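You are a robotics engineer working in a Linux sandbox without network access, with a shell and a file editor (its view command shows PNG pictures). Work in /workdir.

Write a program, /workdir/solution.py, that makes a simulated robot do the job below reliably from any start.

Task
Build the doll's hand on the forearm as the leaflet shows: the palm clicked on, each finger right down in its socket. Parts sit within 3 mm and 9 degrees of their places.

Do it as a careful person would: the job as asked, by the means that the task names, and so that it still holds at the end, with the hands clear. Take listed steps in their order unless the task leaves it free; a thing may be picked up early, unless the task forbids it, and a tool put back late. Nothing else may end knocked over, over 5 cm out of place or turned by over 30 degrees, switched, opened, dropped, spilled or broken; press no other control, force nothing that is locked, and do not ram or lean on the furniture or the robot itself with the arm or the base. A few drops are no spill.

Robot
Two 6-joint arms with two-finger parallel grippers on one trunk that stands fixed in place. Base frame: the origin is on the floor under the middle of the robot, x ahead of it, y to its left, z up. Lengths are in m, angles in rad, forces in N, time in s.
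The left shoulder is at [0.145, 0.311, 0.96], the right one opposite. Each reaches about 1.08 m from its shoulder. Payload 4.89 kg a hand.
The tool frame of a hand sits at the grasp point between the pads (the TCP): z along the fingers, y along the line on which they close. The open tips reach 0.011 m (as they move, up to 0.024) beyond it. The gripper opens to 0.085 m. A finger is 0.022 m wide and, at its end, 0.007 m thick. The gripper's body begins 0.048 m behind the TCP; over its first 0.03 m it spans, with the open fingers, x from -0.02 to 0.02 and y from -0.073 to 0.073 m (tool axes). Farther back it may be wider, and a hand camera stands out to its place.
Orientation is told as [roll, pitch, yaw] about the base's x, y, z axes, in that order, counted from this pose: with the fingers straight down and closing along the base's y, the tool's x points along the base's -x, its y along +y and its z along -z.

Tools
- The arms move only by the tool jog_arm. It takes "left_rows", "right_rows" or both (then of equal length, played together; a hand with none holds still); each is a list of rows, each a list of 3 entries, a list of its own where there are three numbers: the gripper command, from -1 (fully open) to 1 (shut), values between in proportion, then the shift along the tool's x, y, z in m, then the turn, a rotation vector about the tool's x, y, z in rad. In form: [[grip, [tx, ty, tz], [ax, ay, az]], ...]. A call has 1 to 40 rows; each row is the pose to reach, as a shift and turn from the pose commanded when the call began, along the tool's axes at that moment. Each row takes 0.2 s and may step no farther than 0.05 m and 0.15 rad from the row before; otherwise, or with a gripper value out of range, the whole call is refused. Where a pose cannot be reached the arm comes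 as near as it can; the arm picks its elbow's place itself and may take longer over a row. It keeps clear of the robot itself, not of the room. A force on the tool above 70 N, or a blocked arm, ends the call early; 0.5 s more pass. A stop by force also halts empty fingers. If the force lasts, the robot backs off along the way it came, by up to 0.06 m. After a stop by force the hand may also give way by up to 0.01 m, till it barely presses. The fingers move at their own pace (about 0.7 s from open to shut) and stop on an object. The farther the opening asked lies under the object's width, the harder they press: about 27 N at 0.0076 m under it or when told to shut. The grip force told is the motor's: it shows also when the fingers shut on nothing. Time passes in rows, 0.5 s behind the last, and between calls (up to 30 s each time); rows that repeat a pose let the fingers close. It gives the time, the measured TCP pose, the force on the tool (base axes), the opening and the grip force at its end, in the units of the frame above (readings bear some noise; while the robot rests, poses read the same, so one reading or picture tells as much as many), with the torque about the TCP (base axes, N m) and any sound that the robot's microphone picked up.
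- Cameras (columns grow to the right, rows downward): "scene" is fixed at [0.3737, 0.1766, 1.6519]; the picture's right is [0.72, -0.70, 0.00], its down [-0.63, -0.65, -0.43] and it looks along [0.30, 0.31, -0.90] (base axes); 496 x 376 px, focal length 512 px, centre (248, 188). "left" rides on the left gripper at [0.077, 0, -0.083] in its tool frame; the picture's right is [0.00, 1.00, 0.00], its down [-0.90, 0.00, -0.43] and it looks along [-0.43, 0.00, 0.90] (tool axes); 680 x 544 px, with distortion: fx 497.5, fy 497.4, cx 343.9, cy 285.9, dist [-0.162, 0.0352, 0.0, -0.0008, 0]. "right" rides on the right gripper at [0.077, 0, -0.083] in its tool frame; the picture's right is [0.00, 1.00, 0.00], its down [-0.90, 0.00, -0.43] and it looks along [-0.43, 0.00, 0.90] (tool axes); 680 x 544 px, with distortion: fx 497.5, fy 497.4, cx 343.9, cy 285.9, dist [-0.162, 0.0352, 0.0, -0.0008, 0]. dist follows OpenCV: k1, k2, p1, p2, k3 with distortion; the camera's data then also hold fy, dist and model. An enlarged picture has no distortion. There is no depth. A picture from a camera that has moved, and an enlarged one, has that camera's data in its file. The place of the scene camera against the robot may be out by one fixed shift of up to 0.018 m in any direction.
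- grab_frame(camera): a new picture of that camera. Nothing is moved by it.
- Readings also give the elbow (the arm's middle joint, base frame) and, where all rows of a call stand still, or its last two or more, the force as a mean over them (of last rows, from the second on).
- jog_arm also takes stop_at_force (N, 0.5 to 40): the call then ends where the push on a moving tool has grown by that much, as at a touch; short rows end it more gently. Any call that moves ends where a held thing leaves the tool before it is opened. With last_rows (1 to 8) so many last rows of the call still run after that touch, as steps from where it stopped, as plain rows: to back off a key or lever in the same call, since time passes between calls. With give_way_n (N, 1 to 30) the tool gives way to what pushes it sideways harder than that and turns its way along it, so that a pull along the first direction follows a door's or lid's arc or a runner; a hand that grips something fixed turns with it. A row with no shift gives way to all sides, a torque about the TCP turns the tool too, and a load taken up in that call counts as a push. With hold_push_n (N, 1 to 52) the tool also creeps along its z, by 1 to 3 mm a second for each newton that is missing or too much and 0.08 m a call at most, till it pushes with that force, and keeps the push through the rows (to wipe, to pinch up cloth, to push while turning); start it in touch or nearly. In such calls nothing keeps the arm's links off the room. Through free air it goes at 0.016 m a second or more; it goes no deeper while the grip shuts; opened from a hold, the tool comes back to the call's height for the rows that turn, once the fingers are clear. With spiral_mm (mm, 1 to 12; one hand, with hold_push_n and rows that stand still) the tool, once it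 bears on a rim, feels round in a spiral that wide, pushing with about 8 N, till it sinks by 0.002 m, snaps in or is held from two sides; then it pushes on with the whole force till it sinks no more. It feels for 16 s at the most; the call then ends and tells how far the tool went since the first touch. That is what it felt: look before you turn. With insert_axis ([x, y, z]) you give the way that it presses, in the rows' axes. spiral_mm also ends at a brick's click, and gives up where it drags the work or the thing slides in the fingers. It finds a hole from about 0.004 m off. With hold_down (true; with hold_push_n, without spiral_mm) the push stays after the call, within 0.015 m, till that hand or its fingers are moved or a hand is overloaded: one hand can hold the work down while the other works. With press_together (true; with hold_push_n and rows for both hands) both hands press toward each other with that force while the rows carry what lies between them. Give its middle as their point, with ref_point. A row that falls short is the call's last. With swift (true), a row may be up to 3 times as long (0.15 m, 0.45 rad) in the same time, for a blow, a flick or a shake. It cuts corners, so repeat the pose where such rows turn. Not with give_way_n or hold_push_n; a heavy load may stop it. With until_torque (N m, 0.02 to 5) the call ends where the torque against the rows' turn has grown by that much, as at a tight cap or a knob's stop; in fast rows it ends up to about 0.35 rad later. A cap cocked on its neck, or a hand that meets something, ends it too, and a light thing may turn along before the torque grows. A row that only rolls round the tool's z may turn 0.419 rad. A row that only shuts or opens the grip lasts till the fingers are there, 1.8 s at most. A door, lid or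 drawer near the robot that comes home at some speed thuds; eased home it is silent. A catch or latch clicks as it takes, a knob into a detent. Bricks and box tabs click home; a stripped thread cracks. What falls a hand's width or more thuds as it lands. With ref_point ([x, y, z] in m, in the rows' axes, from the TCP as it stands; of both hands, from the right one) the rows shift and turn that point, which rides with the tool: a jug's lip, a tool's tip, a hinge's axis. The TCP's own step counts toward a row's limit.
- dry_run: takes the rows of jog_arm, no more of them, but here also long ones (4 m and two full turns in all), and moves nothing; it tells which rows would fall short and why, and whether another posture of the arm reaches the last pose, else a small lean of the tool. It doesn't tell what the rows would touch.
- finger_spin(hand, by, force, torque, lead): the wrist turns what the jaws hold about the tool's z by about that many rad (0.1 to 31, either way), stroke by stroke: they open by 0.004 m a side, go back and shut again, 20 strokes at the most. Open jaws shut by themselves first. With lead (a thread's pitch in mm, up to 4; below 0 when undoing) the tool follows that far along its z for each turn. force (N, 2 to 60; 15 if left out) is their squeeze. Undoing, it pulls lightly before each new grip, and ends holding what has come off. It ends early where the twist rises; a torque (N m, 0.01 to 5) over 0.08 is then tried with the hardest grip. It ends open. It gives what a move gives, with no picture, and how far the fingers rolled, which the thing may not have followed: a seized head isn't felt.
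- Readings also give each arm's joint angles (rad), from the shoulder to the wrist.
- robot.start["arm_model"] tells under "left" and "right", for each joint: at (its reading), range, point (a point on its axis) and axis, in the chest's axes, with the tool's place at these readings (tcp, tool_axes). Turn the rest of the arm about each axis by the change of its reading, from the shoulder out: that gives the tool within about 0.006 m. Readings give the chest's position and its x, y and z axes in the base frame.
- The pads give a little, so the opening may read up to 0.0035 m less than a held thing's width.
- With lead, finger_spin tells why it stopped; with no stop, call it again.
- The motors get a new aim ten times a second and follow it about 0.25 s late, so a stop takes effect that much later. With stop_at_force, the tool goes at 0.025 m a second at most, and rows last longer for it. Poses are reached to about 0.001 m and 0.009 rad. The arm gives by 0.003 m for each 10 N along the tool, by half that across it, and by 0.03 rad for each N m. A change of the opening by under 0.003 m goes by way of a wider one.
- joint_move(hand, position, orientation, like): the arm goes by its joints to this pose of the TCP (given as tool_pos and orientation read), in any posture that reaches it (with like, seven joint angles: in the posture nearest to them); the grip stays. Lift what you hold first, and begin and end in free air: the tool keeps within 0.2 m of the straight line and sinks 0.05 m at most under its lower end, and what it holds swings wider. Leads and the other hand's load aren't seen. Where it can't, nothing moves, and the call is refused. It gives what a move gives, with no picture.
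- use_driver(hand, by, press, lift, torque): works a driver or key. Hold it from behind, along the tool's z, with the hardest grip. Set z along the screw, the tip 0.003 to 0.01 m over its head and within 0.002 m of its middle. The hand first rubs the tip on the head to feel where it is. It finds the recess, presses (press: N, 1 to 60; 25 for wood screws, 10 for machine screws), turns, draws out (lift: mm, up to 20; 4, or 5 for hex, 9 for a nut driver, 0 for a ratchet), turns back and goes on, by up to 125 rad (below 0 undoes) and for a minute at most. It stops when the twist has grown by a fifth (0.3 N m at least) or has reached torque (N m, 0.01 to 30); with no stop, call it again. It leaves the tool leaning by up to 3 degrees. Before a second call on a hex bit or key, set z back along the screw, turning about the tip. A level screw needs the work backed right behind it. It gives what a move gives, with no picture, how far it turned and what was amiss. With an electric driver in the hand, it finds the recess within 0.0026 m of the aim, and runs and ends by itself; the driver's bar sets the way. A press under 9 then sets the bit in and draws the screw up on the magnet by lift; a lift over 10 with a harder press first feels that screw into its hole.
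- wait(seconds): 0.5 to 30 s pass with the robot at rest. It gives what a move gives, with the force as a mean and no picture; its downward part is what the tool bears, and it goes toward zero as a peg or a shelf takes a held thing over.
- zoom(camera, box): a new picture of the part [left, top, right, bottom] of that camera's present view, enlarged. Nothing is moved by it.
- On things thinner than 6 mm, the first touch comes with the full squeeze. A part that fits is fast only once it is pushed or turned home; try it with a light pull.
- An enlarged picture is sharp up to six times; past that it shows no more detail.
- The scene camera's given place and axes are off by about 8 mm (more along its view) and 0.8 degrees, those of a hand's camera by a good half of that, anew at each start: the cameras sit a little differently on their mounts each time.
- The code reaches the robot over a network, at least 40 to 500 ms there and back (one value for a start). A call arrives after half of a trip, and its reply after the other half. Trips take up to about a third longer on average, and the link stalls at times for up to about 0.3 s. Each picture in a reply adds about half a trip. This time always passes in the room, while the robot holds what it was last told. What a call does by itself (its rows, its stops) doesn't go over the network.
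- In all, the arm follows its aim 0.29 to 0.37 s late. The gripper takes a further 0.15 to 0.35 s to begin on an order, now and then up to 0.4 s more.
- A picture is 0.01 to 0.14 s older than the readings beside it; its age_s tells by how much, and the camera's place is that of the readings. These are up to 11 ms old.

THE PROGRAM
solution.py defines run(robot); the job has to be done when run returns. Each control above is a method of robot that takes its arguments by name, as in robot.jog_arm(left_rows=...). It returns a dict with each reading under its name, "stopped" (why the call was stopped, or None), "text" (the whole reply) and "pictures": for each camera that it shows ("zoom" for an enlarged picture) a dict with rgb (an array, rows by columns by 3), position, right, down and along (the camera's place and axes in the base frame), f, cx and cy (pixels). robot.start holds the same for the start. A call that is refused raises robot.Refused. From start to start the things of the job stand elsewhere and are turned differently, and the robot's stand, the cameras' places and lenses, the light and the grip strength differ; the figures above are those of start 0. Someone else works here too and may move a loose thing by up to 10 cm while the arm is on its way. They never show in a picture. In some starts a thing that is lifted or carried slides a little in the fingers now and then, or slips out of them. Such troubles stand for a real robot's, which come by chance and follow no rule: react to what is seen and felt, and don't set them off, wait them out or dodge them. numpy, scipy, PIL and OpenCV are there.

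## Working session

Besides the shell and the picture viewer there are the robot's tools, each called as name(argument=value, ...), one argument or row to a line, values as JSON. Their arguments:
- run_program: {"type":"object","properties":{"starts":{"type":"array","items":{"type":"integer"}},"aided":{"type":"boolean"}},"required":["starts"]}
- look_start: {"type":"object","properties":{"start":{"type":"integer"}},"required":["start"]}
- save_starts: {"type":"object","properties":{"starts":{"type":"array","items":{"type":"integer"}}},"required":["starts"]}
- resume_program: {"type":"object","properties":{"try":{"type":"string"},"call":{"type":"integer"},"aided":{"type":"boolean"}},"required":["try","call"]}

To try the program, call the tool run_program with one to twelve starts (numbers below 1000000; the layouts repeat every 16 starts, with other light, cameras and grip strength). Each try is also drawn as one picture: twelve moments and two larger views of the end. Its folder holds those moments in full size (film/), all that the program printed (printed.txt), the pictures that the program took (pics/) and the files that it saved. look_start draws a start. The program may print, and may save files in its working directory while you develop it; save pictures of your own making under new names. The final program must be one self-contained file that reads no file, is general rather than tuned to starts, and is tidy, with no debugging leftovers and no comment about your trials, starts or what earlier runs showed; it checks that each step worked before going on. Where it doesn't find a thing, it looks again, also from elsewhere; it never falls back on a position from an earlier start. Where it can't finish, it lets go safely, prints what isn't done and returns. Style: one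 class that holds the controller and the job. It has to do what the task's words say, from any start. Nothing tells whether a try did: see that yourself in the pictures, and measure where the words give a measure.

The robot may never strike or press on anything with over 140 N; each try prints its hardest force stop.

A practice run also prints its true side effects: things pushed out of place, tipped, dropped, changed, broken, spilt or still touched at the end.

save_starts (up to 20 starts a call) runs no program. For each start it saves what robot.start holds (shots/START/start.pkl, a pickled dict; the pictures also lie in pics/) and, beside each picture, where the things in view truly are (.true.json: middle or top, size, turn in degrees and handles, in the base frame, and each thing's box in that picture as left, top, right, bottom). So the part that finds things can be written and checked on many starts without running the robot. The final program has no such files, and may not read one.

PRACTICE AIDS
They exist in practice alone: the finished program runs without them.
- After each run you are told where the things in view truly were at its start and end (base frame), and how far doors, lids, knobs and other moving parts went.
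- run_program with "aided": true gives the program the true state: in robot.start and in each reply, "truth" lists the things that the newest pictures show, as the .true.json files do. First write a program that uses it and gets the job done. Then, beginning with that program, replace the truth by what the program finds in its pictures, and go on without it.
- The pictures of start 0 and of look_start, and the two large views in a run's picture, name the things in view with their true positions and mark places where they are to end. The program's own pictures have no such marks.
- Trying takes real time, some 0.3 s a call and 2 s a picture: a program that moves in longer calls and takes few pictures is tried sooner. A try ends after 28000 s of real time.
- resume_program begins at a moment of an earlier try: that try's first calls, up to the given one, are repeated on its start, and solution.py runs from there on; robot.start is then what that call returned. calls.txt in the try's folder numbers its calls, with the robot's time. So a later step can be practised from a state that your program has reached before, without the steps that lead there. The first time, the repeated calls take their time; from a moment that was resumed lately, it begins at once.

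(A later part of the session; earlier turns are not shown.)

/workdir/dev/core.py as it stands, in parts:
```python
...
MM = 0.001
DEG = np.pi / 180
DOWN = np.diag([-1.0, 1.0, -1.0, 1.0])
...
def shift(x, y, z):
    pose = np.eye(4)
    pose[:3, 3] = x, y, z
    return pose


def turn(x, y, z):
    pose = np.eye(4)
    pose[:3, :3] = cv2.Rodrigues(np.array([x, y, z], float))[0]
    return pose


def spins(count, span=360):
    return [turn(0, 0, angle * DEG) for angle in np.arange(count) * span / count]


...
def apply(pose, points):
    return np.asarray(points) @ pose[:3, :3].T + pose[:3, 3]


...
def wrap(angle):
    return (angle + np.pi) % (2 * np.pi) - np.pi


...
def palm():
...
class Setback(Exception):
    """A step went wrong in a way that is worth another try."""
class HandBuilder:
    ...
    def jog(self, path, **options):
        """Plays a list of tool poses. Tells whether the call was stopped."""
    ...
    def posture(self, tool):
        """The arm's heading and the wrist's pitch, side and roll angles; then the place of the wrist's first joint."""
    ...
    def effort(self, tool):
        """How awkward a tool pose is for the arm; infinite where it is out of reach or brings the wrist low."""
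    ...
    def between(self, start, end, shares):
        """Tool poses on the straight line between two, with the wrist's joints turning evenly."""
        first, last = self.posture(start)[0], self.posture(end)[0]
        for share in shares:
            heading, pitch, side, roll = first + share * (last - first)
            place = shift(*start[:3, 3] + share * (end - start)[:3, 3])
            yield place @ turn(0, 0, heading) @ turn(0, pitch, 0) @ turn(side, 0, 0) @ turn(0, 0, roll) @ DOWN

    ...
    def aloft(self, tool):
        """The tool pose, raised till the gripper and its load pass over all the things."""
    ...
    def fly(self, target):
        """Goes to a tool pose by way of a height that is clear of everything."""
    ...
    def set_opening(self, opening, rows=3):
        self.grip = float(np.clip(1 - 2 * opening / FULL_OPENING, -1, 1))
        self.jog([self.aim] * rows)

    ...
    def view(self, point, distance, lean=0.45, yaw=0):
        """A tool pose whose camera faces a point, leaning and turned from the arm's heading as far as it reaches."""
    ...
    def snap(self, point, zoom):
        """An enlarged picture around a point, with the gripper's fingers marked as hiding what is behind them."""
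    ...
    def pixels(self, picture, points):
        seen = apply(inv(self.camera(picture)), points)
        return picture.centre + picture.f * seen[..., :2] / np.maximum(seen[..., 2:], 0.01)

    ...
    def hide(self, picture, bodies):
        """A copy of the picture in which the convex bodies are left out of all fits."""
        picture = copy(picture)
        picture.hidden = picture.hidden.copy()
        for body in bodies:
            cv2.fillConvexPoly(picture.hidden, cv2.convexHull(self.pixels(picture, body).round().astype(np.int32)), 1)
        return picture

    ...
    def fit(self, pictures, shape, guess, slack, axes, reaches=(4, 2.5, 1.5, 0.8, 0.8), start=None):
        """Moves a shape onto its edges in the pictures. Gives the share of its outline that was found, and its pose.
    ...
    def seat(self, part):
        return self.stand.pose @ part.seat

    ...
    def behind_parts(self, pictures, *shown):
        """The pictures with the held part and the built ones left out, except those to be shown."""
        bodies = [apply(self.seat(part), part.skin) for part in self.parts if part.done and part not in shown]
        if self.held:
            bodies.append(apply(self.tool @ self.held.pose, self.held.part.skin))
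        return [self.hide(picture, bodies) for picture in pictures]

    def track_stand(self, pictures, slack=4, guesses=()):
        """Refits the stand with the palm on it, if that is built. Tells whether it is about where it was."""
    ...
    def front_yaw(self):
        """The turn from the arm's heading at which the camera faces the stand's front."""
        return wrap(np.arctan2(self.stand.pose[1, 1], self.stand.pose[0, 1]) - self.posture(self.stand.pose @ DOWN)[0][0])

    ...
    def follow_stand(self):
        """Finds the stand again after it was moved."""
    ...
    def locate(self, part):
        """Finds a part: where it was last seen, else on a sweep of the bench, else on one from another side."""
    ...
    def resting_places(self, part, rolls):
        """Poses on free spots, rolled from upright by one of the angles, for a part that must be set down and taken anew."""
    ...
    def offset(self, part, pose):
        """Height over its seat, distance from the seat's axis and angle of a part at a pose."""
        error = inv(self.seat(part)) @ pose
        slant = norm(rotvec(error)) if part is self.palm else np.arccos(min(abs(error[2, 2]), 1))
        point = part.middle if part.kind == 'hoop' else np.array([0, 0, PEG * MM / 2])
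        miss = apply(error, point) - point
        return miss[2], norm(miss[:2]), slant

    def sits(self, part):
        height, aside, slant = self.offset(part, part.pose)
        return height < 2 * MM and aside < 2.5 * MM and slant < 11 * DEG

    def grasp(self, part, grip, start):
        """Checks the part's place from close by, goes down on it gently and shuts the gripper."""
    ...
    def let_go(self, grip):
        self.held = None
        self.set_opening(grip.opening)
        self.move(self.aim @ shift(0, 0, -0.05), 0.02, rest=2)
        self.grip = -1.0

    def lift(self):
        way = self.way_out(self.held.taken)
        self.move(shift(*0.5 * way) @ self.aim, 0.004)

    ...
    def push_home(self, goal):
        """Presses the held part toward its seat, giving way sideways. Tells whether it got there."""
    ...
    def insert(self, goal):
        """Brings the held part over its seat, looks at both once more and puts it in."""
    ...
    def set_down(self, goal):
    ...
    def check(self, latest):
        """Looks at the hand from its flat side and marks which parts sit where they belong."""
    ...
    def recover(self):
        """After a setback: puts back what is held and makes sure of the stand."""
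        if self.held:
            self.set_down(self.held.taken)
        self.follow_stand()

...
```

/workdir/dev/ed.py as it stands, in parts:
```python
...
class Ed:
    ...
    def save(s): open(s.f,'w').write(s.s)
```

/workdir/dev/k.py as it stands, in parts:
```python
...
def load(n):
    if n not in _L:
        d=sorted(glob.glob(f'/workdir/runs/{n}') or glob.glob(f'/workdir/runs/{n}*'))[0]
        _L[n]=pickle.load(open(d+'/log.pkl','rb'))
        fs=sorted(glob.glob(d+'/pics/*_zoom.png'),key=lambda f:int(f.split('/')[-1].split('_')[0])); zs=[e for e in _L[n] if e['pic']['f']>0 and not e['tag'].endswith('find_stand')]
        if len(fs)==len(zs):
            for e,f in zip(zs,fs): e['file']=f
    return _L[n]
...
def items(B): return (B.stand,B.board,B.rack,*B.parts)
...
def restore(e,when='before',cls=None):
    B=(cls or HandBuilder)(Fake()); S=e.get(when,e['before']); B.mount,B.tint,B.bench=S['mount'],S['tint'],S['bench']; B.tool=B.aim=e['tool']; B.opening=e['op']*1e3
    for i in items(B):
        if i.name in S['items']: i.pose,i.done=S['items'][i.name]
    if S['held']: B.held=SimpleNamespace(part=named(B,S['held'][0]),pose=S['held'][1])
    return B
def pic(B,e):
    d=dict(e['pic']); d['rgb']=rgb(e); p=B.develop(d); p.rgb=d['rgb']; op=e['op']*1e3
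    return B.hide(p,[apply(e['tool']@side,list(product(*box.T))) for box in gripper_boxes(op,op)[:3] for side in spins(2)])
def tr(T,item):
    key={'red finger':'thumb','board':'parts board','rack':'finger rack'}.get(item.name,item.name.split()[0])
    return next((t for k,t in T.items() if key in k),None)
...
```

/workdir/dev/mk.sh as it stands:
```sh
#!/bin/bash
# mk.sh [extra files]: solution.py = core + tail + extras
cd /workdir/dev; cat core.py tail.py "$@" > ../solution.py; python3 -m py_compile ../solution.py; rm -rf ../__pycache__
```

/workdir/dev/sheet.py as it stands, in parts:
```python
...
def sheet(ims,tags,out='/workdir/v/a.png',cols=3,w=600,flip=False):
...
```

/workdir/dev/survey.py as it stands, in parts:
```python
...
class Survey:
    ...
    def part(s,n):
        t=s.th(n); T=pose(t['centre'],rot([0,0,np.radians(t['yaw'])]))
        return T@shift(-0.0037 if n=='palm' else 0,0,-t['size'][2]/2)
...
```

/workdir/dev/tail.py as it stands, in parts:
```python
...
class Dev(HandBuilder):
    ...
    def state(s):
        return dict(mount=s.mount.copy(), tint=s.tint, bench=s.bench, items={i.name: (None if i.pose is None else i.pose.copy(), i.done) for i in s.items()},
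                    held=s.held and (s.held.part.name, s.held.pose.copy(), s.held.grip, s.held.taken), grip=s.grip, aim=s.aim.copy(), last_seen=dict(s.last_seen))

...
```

```bash
cd /workdir/dev; cat > /tmp/a.py <<'E'
import sys; sys.path.insert(0,'/workdir/dev')
from k import *
S=[];names=[]
for run in ['017_start0','017_start1','017_start2','017_start23']:
    e=load(run)[-1]; B=restore(e,'after'); p=pic(B,e)
    c=B.pixels(p,apply(B.seat(B.ring),[0,0,0.004])).astype(int)
    im=np.clip(p.rgb*1.3,0,255).astype(np.uint8)[c[1]-70:c[1]+70,c[0]-90:c[0]+90]
    S.append(cv2.resize(im,None,fx=4,fy=4,interpolation=cv2.INTER_CUBIC)); names.append(run)
    print(run,{k:v for k,v in tr(e['T'],B.ring).items() if k in('centre','size','tilt','yaw','axes','turn')}, tr(e['T'],B.fingers[3])['centre'],tr(e['T'],B.fingers[3])['tilt'])
print(tr(e['T'],B.ring))
print(tr(load('017_start0')[20]['T'],B.ring), tr(load('017_start0')[20]['T'],B.board))
sheet(S,names,cols=2,w=720,flip=True)
E
python3 /tmp/a.py
```

```text
017_start0 {'centre': [0.678, 0.378, 0.874], 'size': [0.014, 0.014, 0.008], 'yaw': -136.0, 'tilt': 8} [0.678, 0.378, 0.885] 2
017_start1 {'centre': [0.617, 0.33, 0.873], 'size': [0.014, 0.014, 0.008], 'yaw': 46.0, 'tilt': 2} [0.617, 0.33, 0.885] 0
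017_start2 {'centre': [0.661, 0.367, 0.873], 'size': [0.014, 0.014, 0.008], 'yaw': 116.0, 'tilt': 2} [0.661, 0.367, 0.885] 0
017_start23 {'centre': [0.598, 0.375, 0.873], 'size': [0.014, 0.014, 0.008], 'yaw': 115.0, 'tilt': 4} [0.597, 0.375, 0.885] 0
{'name': 'gold ring', 'centre': [0.598, 0.375, 0.873], 'size': [0.014, 0.014, 0.008], 'yaw': 115.0, 'tilt': 4, 'foot_top_z': [0.869, 0.878], 'at': 489.2}
{'name': 'gold ring', 'centre': [0.79, 0.181, 0.734], 'size': [0.014, 0.014, 0.008], 'yaw': 141.0, 'tilt': 0, 'foot_top_z': [0.73, 0.738], 'at': 148.0} {'name': 'small parts board', 'centre': [0.643, 0.252, 0.74], 'size': [0.084, 0.16, 0.02], 'yaw': -99.0, 'tilt': 0, 'foot_top_z': [0.73, 0.75], 'at': 148.0}
```

View /workdir/v/a.png

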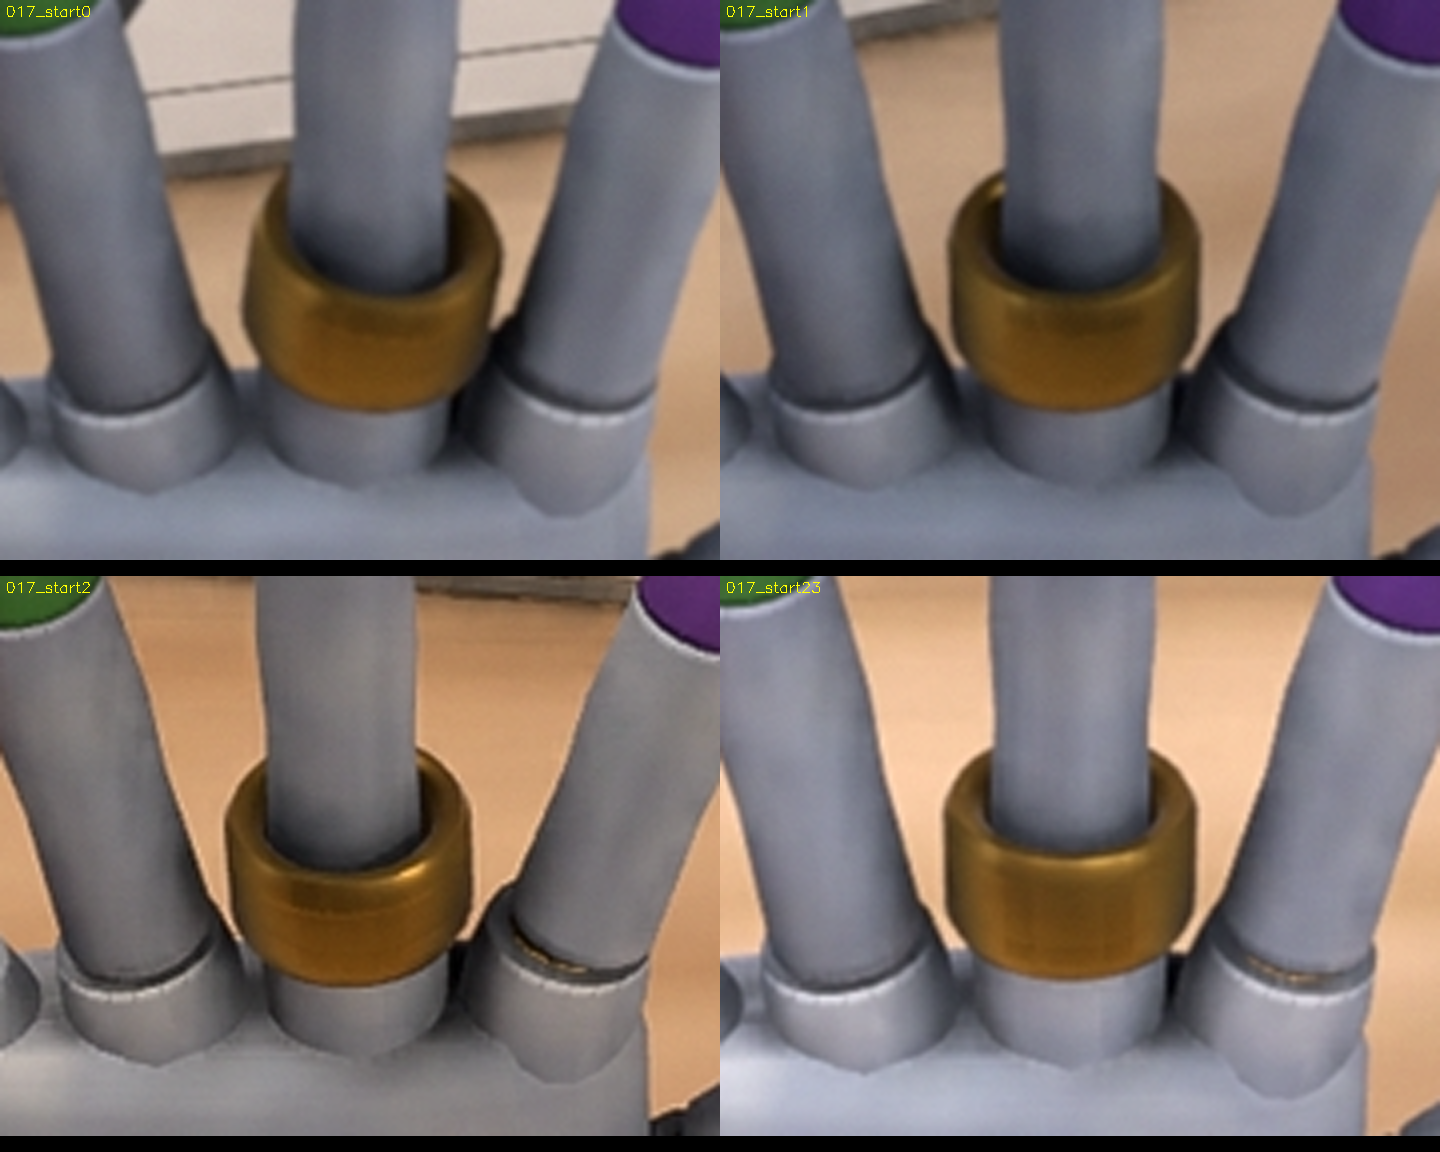

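```bash
cd /workdir/dev; cat > /tmp/a.py <<'E'
import sys; sys.path.insert(0,'/workdir/dev')
from k import *
import os
def cfit(B,picture,part,hide=True,slack=(0.7,0.7,5,4,4,2)):
    seat=B.seat(part)
    pictures=B.behind_parts([picture],part,B.palm,B.cuff) if hide else [picture]
    problem=pictures,[p for p in part.shape if p.kind!='hole'],seat,slack,seat@shift(0,0,6*MM)
    return max((B.fit(*problem,np.geomspace(4,part.coarseness,5),seat@shift(0,0,h*MM)) for h in (0,6,12)),key=first)
for run in ['017_start0','017_start1','017_start2','017_start23','017_start11','017_start27']:
    L=load(run); print(run,'bench',L[-1]['before']['bench'])
    for i,e in enumerate(L):
        if not e['tag'].endswith('check'): continue
        B=restore(e,'after'); p=pic(B,e); k=[q.name for q in B.parts].index(e['part'])
        q,pose=cfit(B,p,B.parts[k]); s=f"   {e['part']:14s} present q {q:.2f} {np.array(B.offset(B.parts[k],pose))/[MM,MM,DEG]}"
        if k<7:
            q,pose=cfit(B,p,B.parts[k+1]); s+=f" | absent {B.parts[k+1].name} q {q:.2f} {np.array(B.offset(B.parts[k+1],pose))/[MM,MM,DEG]}"
        else:
            q,pose=cfit(B,p,B.ring,False,(0.7,0.7,5,8,8,2)); s+=f" | unhidden q {q:.2f} {np.array(B.offset(B.ring,pose))/[MM,MM,DEG]} true {tr(e['T'],B.ring)['tilt']}"
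        print(s)
E
python3 /tmp/a.py
```

```text
017_start0 bench 0.7306542285109057
   cuff           present q 0.62 [-0.01  0.28  1.26] | absent palm q 0.16 [-2.71  0.15  3.33]
   palm           present q 0.65 [0.66 0.71 0.93] | absent pink finger q 0.18 [9.01 0.31 2.14]
   pink finger    present q 0.78 [1.25 0.11 2.43] | absent red finger q 0.06 [0.57 0.21 0.51]
   red finger     present q 0.83 [0.97 0.26 4.56] | absent green finger q 0.11 [14.71  0.31  4.44]
   green finger   present q 0.71 [-0.06  0.26  1.  ] | absent yellow finger q 0.14 [12.97  0.25  4.96]
   yellow finger  present q 0.63 [-0.83  0.21  2.37] | absent purple finger q 0.09 [2.06 0.21 1.45]
   purple finger  present q 0.75 [-0.14  0.23  1.45] | absent ring q 0.00 [0. 0. 0.]
   ring           present q 0.40 [-0.21  0.78  0.89] | unhidden q 0.43 [-0.41  1.07  7.91] true 8
017_start1 bench 0.7302950268610254
   cuff           present q 0.63 [-0.16  0.41  1.17] | absent palm q 0.15 [0.55 0.3  2.79]
   palm           present q 0.80 [0.87 0.89 1.22] | absent pink finger q 0.09 [0.79 0.03 0.48]
   pink finger    present q 0.80 [-0.46  0.14  1.54] | absent red finger q 0.06 [0.44 0.06 0.47]
   red finger     present q 0.85 [0.61 0.39 5.11] | absent green finger q 0.07 [1.75 0.02 0.24]
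   green finger   present q 0.78 [-0.55  0.07  1.28] | absent yellow finger q 0.10 [1.69 0.04 4.  ]
   yellow finger  present q 0.68 [-0.73  0.36  2.11] | absent purple finger q 0.06 [1.89 0.08 0.46]
   purple finger  present q 0.84 [0.09 0.31 0.77] | absent ring q 0.00 [0. 0. 0.]
   ring           present q 0.49 [-0.56  0.26  0.29] | unhidden q 0.43 [-0.72  0.37  4.34] true 2
017_start2 bench 0.7304415237233677
   cuff           present q 0.62 [0.31 0.28 0.7 ] | absent palm q 0.16 [4.23 0.14 2.29]
   palm           present q 0.89 [1.29 1.19 1.21] | absent pink finger q 0.13 [13.22  0.22  3.28]
   pink finger    present q 0.82 [-0.48  0.19  1.93] | absent red finger q 0.06 [0.5  0.12 0.74]
   red finger     present q 0.84 [1.56 0.2  4.02] | absent green finger q 0.06 [1.66 0.04 1.55]
   green finger   present q 0.86 [-0.09  0.24  0.93] | absent yellow finger q 0.07 [1.92 0.07 1.66]
   yellow finger  present q 0.75 [-0.28  0.52  1.35] | absent purple finger q 0.08 [2.01 0.25 0.79]
   purple finger  present q 0.83 [1.78 0.06 4.27] | absent ring q 0.00 [-0.  0.  0.]
   ring           present q 0.61 [-0.66  0.53  0.8 ] | unhidden q 0.54 [-0.69  0.74  9.13] true 2
017_start23 bench 0.7304912855058613
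   cuff           present q 0.63 [-0.05  0.35  0.75] | absent palm q 0.13 [4.62 0.05 0.76]
   palm           present q 0.88 [0.91 1.   1.63] | absent pink finger q 0.28 [12.83  0.17  1.79]
   pink finger    present q 0.85 [1.1  0.52 4.78] | absent red finger q 0.07 [0.39 0.22 0.39]
   red finger     present q 0.85 [1.07 0.19 4.1 ] | absent green finger q 0.08 [1.68 0.13 0.15]
   green finger   present q 0.85 [-0.56  0.01  1.31] | absent yellow finger q 0.06 [1.62 0.15 1.07]
   yellow finger  present q 0.74 [-0.77  0.13  2.01] | absent purple finger q 0.07 [1.75 0.16 0.53]
   purple finger  present q 0.85 [-0.04  0.17  2.09] | absent ring q 0.00 [0. 0. 0.]
   ring           present q 0.49 [-0.11  0.29  0.73] | unhidden q 0.46 [-0.2   0.33  1.37] true 4
017_start11 bench 0.7304951210251311
   cuff           present q 0.63 [0.05 0.25 0.92] | absent palm q 0.15 [7.75 0.06 1.11]
017_start27 bench 0.730818704400625
   cuff           present q 0.66 [0.61 0.28 1.36] | absent palm q 0.15 [4.7  0.33 1.78]
```

```bash
cd /workdir/dev; cat ed.py; cp core.py core_017.py; cat > /tmp/e.py <<'E'
import sys; sys.path.insert(0,'/workdir/dev')
from ed import Ed
e=Ed()
e("""    rests = [(np.eye(4), 1)] + [(spin @ turn(0, tilt * DEG, 0), 15) for tilt in (30, 75) for spin in spins(8)]""",
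  """    rests = [(np.eye(4), 0.1)] + [(spin @ turn(0, tilt * DEG, 0), 15) for tilt in (30, 75) for spin in spins(8)]""")
e("pose=None, done=False, false_leads=[], **more)","pose=None, pressed=False, done=False, false_leads=[], **more)")
e.between("    def view(self, point","    @staticmethod",'''    def view(self, point, distance, lean=0.45, yaw=0):
        """A tool pose whose camera faces a point, leaning and turned from the arm's heading as far as it reaches."""
        heading = self.posture(shift(*point) @ DOWN)[0][0]
        easy = np.r_[self.shoulder[:2] + 0.65 * (point - self.shoulder)[:2] / norm((point - self.shoulder)[:2]), self.bench]
        for nearer, share in product(np.linspace(0, 1, 11), repeat=2):
            facing = turn(0, 0, heading + yaw * (1 - share ** 2)) @ turn(0, -lean - share * (1 - lean), 0) @ DOWN
            camera = shift(*point + nearer * (easy - point)) @ facing @ turn(0, 0, np.pi / 2) @ shift(0, 0, -distance)
            tool = self.aloft(camera @ inv(self.camera_on_tool))
            if self.effort(tool) < np.inf:
                return tool
        raise Setback('the place to look at is out of reach')

''')
e("""            if any(norm((anchor - lead)[:2]) < 0.025 for lead in item.false_leads) if near is None else norm(anchor - near) > 0.06:
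                continue
""","""            if not (self.worth_a_look(item, anchor) if near is None else norm(anchor - near) < 0.06):
                continue
""")
e("""    def detect(self, item, pictures, near=None""",'''    def worth_a_look(self, item, place):
        """Whether a place is near the stand and has not been searched for the thing in vain."""
        return item is self.stand or (norm((place - self.stand.pose[:3, 3])[:2]) < 0.4
                                      and all(norm((place - lead)[:2]) > 0.025 for lead in item.false_leads))

    def grounded(self, item, pose):
        """A hoop's pose, set level on the bench or the board if it is nearly so."""
        gap = min((self.bench + level - pose[2, 3] for level in (0, 8 * MM)), key=abs)
        if item.kind == 'hoop' and abs(gap) < 4 * MM and pose[2, 2] > np.cos(12 * DEG):
            return shift(*apply(pose, item.middle)[:2], pose[2, 3] + gap)
        return pose

    def detect(self, item, pictures, near=None''')
e("""        if part.pose is None:
            part.false_leads.append(point)
        else:
            self.last_seen""","""        if part.pose is None:
            part.false_leads.append(point)
        else:
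            part.pose = self.grounded(part, part.pose)
            self.last_seen""")
e("""        return height < 2 * MM and aside < 2.5 * MM and slant < 11 * DEG
""",'''        return (part.pressed or part.kind == 'hoop') and height < 2.8 * MM and aside < 2.5 * MM and slant < 11 * DEG

    def started(self, part):
        """Whether a part is so far in or on its seat that a push will bring it home."""
        if part.pose is None:
            return False
        height, aside, slant = self.offset(part, part.pose)
        return -4 * MM < height < part.entry - 2 * MM and aside < 3 * MM and slant < 11 * DEG
''')
e("(1.5, 1.5, 0.3, 1, 1, 2))","(1.5, 1.5, 0.2, 0.2, 0.2, 2))")
e("""        miss = (inv(self.tool) @ tool)[:3, 3] * [1, 0, 1]
""","""        miss = (inv(self.tool) @ tool)[:3, 3] * [1, 0, 1]
        part.pressed = False
""")
e.between("    def let_go(self, grip)","    def lift(self)",'''    def let_go(self, grip):
        if self.held:
            self.held.part.pose, self.held = self.tool @ self.held.pose, None
        self.set_opening(grip.opening)
        path = [self.aim @ shift(0, 0, -back * MM) for back in (12, 25, 40, 52, 58)]
        self.jog(path + path[-1:])
        self.grip = -1.0

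''')
e("(0.05, 0.3, 4, 0.5, 2, 0.5), axes","(0.05, 0.3, 4, 0.5, 2, 0.5) if part is self.palm else (0.05, 0.3, 4, 0.2, 0.2, 0.2), axes")
e.between("    def push_home(self, goal)","    def insert(self, goal)",'''    def push_home(self, goal):
        """Presses the held part toward its seat, giving way sideways. Tells whether it got there."""
        part = self.held.part
        self.sounds = ''
        for feel in ({'give_way_n': 1}, {'spiral_mm': 2.5}):
            self.jog([self.aim] * (40 if part.kind == 'hoop' else 28), hold_push_n=part.push,
                     insert_axis=(-self.held.pose[:3, 2]).tolist(), **feel)
            height = (inv(self.stand.pose @ goal) @ self.tool @ self.held.pose)[2, 3]
            if 'snap' in self.sounds if part is self.palm else height < (2 if part.kind == 'finger' else 8) * MM:
                part.pressed = True
                break
        else:
            part.pressed = height < 2 * MM
        return part.pressed

''')
e("""        part.pose = self.tool @ self.held.pose
        self.let_go(self.held.grip)
""","""        self.let_go(self.held.grip)
""")
e.between("    def check(self, latest)","    def recover(self)",'''    def check(self, latest):
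        """Looks at the hand from its flat side and marks which parts sit where they belong."""
        for _ in range(3):
            yaw = self.front_yaw()
            centre = apply(self.stand.pose, [0.008, 0, 0.125 if self.palm.done else 0.09])
            self.fly(self.view(centre, 0.26, 0.85, yaw if abs(yaw) < 1.8 else wrap(yaw + np.pi)))
            picture = self.snap(centre, 2.2)
            if self.track_stand([self.hide(picture, [apply(self.seat(latest), latest.skin)])]):
                break
            self.follow_stand()
        else:
            raise Setback('the stand is hard to make out')
        for part in self.parts:
            if part is latest or part.done and part not in (self.cuff, self.palm):
                seat = self.seat(part)
                pictures = self.behind_parts([picture], part, self.palm, self.cuff)
                problem = pictures, [p for p in part.shape if p.kind != 'hole'], seat, (0.7, 0.7, 5, 4, 4, 2), seat @ shift(0, 0, 6 * MM)
                quality, pose = max((self.fit(*problem, np.geomspace(4, part.coarseness, 5), seat @ shift(0, 0, height * MM))
                                     for height in (0, 6, 12)), key=first)
                part.pose, self.last_seen[part.name] = pose if quality > 0.33 else None, apply(seat, part.middle)
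                part.done = part.pose is not None and self.sits(part)

    def build(self, part):
        """One try at a part, from wherever it is."""
        if part.pressed or self.started(part):
            self.check(part)
        if not (part.done or part.colour == 'plain' and self.started(part)):
            self.locate(part)
            part.done = self.sits(part)
        if part.done:
            return
        plan = self.plan(part, [self.seat(part) @ spin for spin in part.turns])
        direct = plan is not None
        for rolls in ([0], [90, -90])[part.kind == 'finger':]:
            plan = plan or self.plan(part, self.resting_places(part, rolls))
        if not plan:
            raise Setback(f'there is no room to take the {part.name}')
        grip, start, goal = plan
        self.grasp(part, grip, start)
        if direct and self.started(part):
            self.push_home(inv(self.stand.pose) @ shift(*(self.seat(part) - start)[:3, 3]) @ start)
        else:
            self.lift()
            if not direct:
                return self.set_down(goal)
            self.insert(inv(self.stand.pose) @ goal)
        self.let_go(grip)
        self.check(part)

''')
e.save()
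E
python3 /tmp/e.py; sed -i 's/for i in s.items()},$/for i in s.items()}, pressed=[i.name for i in s.items() if i.pressed],/; s/            i.pose, i.done = S\[.items.\]\[i.name\]/&\n            i.pressed = i.done or i.name in S.get("pressed", ())/' tail.py; grep -n pressed tail.py; python3 -m pyflakes core.py 2>/dev/null; ./mk.sh
```

```text
import sys
class Ed:
    def __init__(s,f='/workdir/dev/core.py'): s.f=f; s.s=open(f).read()
    def __call__(s,a,b):
        assert s.s.count(a)==1,(s.s.count(a),a)
        s.s=s.s.replace(a,b)
    def between(s,a,b,new):
        assert s.s.count(a)==1,(s.s.count(a),a)
        i=s.s.index(a); j=s.s.index(b,i+1); s.s=s.s[:i]+new+s.s[j:]
    def save(s): open(s.f,'w').write(s.s)
71:        return dict(mount=s.mount.copy(), tint=s.tint, bench=s.bench, items={i.name: (None if i.pose is None else i.pose.copy(), i.done) for i in s.items()}, pressed=[i.name for i in s.items() if i.pressed],
79:            i.pressed = i.done or i.name in S.get("pressed", ())
```

```bash
cd /workdir/dev; cat > /tmp/e.py <<'E'
import sys; sys.path.insert(0,'/workdir/dev')
from ed import Ed
e=Ed()
e("""                part.pose, self.last_seen[part.name] = pose if quality > 0.33 else None, apply(seat, part.middle)
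""","""                part.pose = pose if quality > 0.33 else None
""")
e("""            self.held.part.pose, self.held = self.tool @ self.held.pose, None
""","""            self.held.part.pose, self.held.part.last_seen = self.tool @ self.held.pose, self.tool[:3, 3]
            self.held = None
""")
e("part.pose, self.last_seen[part.name] = None, self.tool[:3, 3]","part.pose, part.last_seen = None, self.tool[:3, 3]")
e("self.last_seen[part.name] = apply(part.pose, part.middle)","part.last_seen = apply(part.pose, part.middle)")
e("""        likely = self.last_seen.get(part.name, apply(self.stand.pose, [-0.12 if part.kind == 'finger' else 0.14, 0.04, 0]))
""","""        likely = part.last_seen
        if likely is None:
            likely = apply(self.stand.pose, [-0.12 if part.kind == 'finger' else 0.14, 0.04, 0])
""")
e("self.held, self.failed_grasps, self.last_seen = None, [], {}","self.held, self.failed_grasps = None, []")
e("pose=None, pressed=False,","pose=None, last_seen=None, pressed=False,")
e("""        if part.pressed or self.started(part):
            self.check(part)""","""        if part.pressed or self.started(part) or part.pose is None and part.last_seen is not None:
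            self.check(part)""")
e.save()
e=Ed('/workdir/dev/tail.py')
e("last_seen=dict(s.last_seen))","last_seen={i.name: i.last_seen for i in s.items()})")
e("s.mount, s.tint, s.bench, s.aim, s.grip, s.last_seen = S['mount'], S['tint'], S['bench'], s.tool, S.get('grip', 1), S.get('last_seen', {})","s.mount, s.tint, s.bench, s.aim, s.grip = S['mount'], S['tint'], S['bench'], s.tool, S.get('grip', 1)")
e("            i.pressed = i.done","            i.last_seen = S.get('last_seen', {}).get(i.name)\n            i.pressed = i.done")
e("MAXCALLS = 900","MAXCALLS = 520")
e.save()
E
python3 /tmp/e.py; grep -n last_seen core.py; ./mk.sh
```

```text
137:                           pose=None, last_seen=None, pressed=False, done=False, false_leads=[], **more)
235:            part.pose, part.last_seen = None, self.tool[:3, 3]
745:            part.last_seen = apply(part.pose, part.middle)
752:        likely = part.last_seen
874:            self.held.part.pose, self.held.part.last_seen = self.tool @ self.held.pose, self.tool[:3, 3]
978:        if part.pressed or self.started(part) or part.pose is None and part.last_seen is not None:
```

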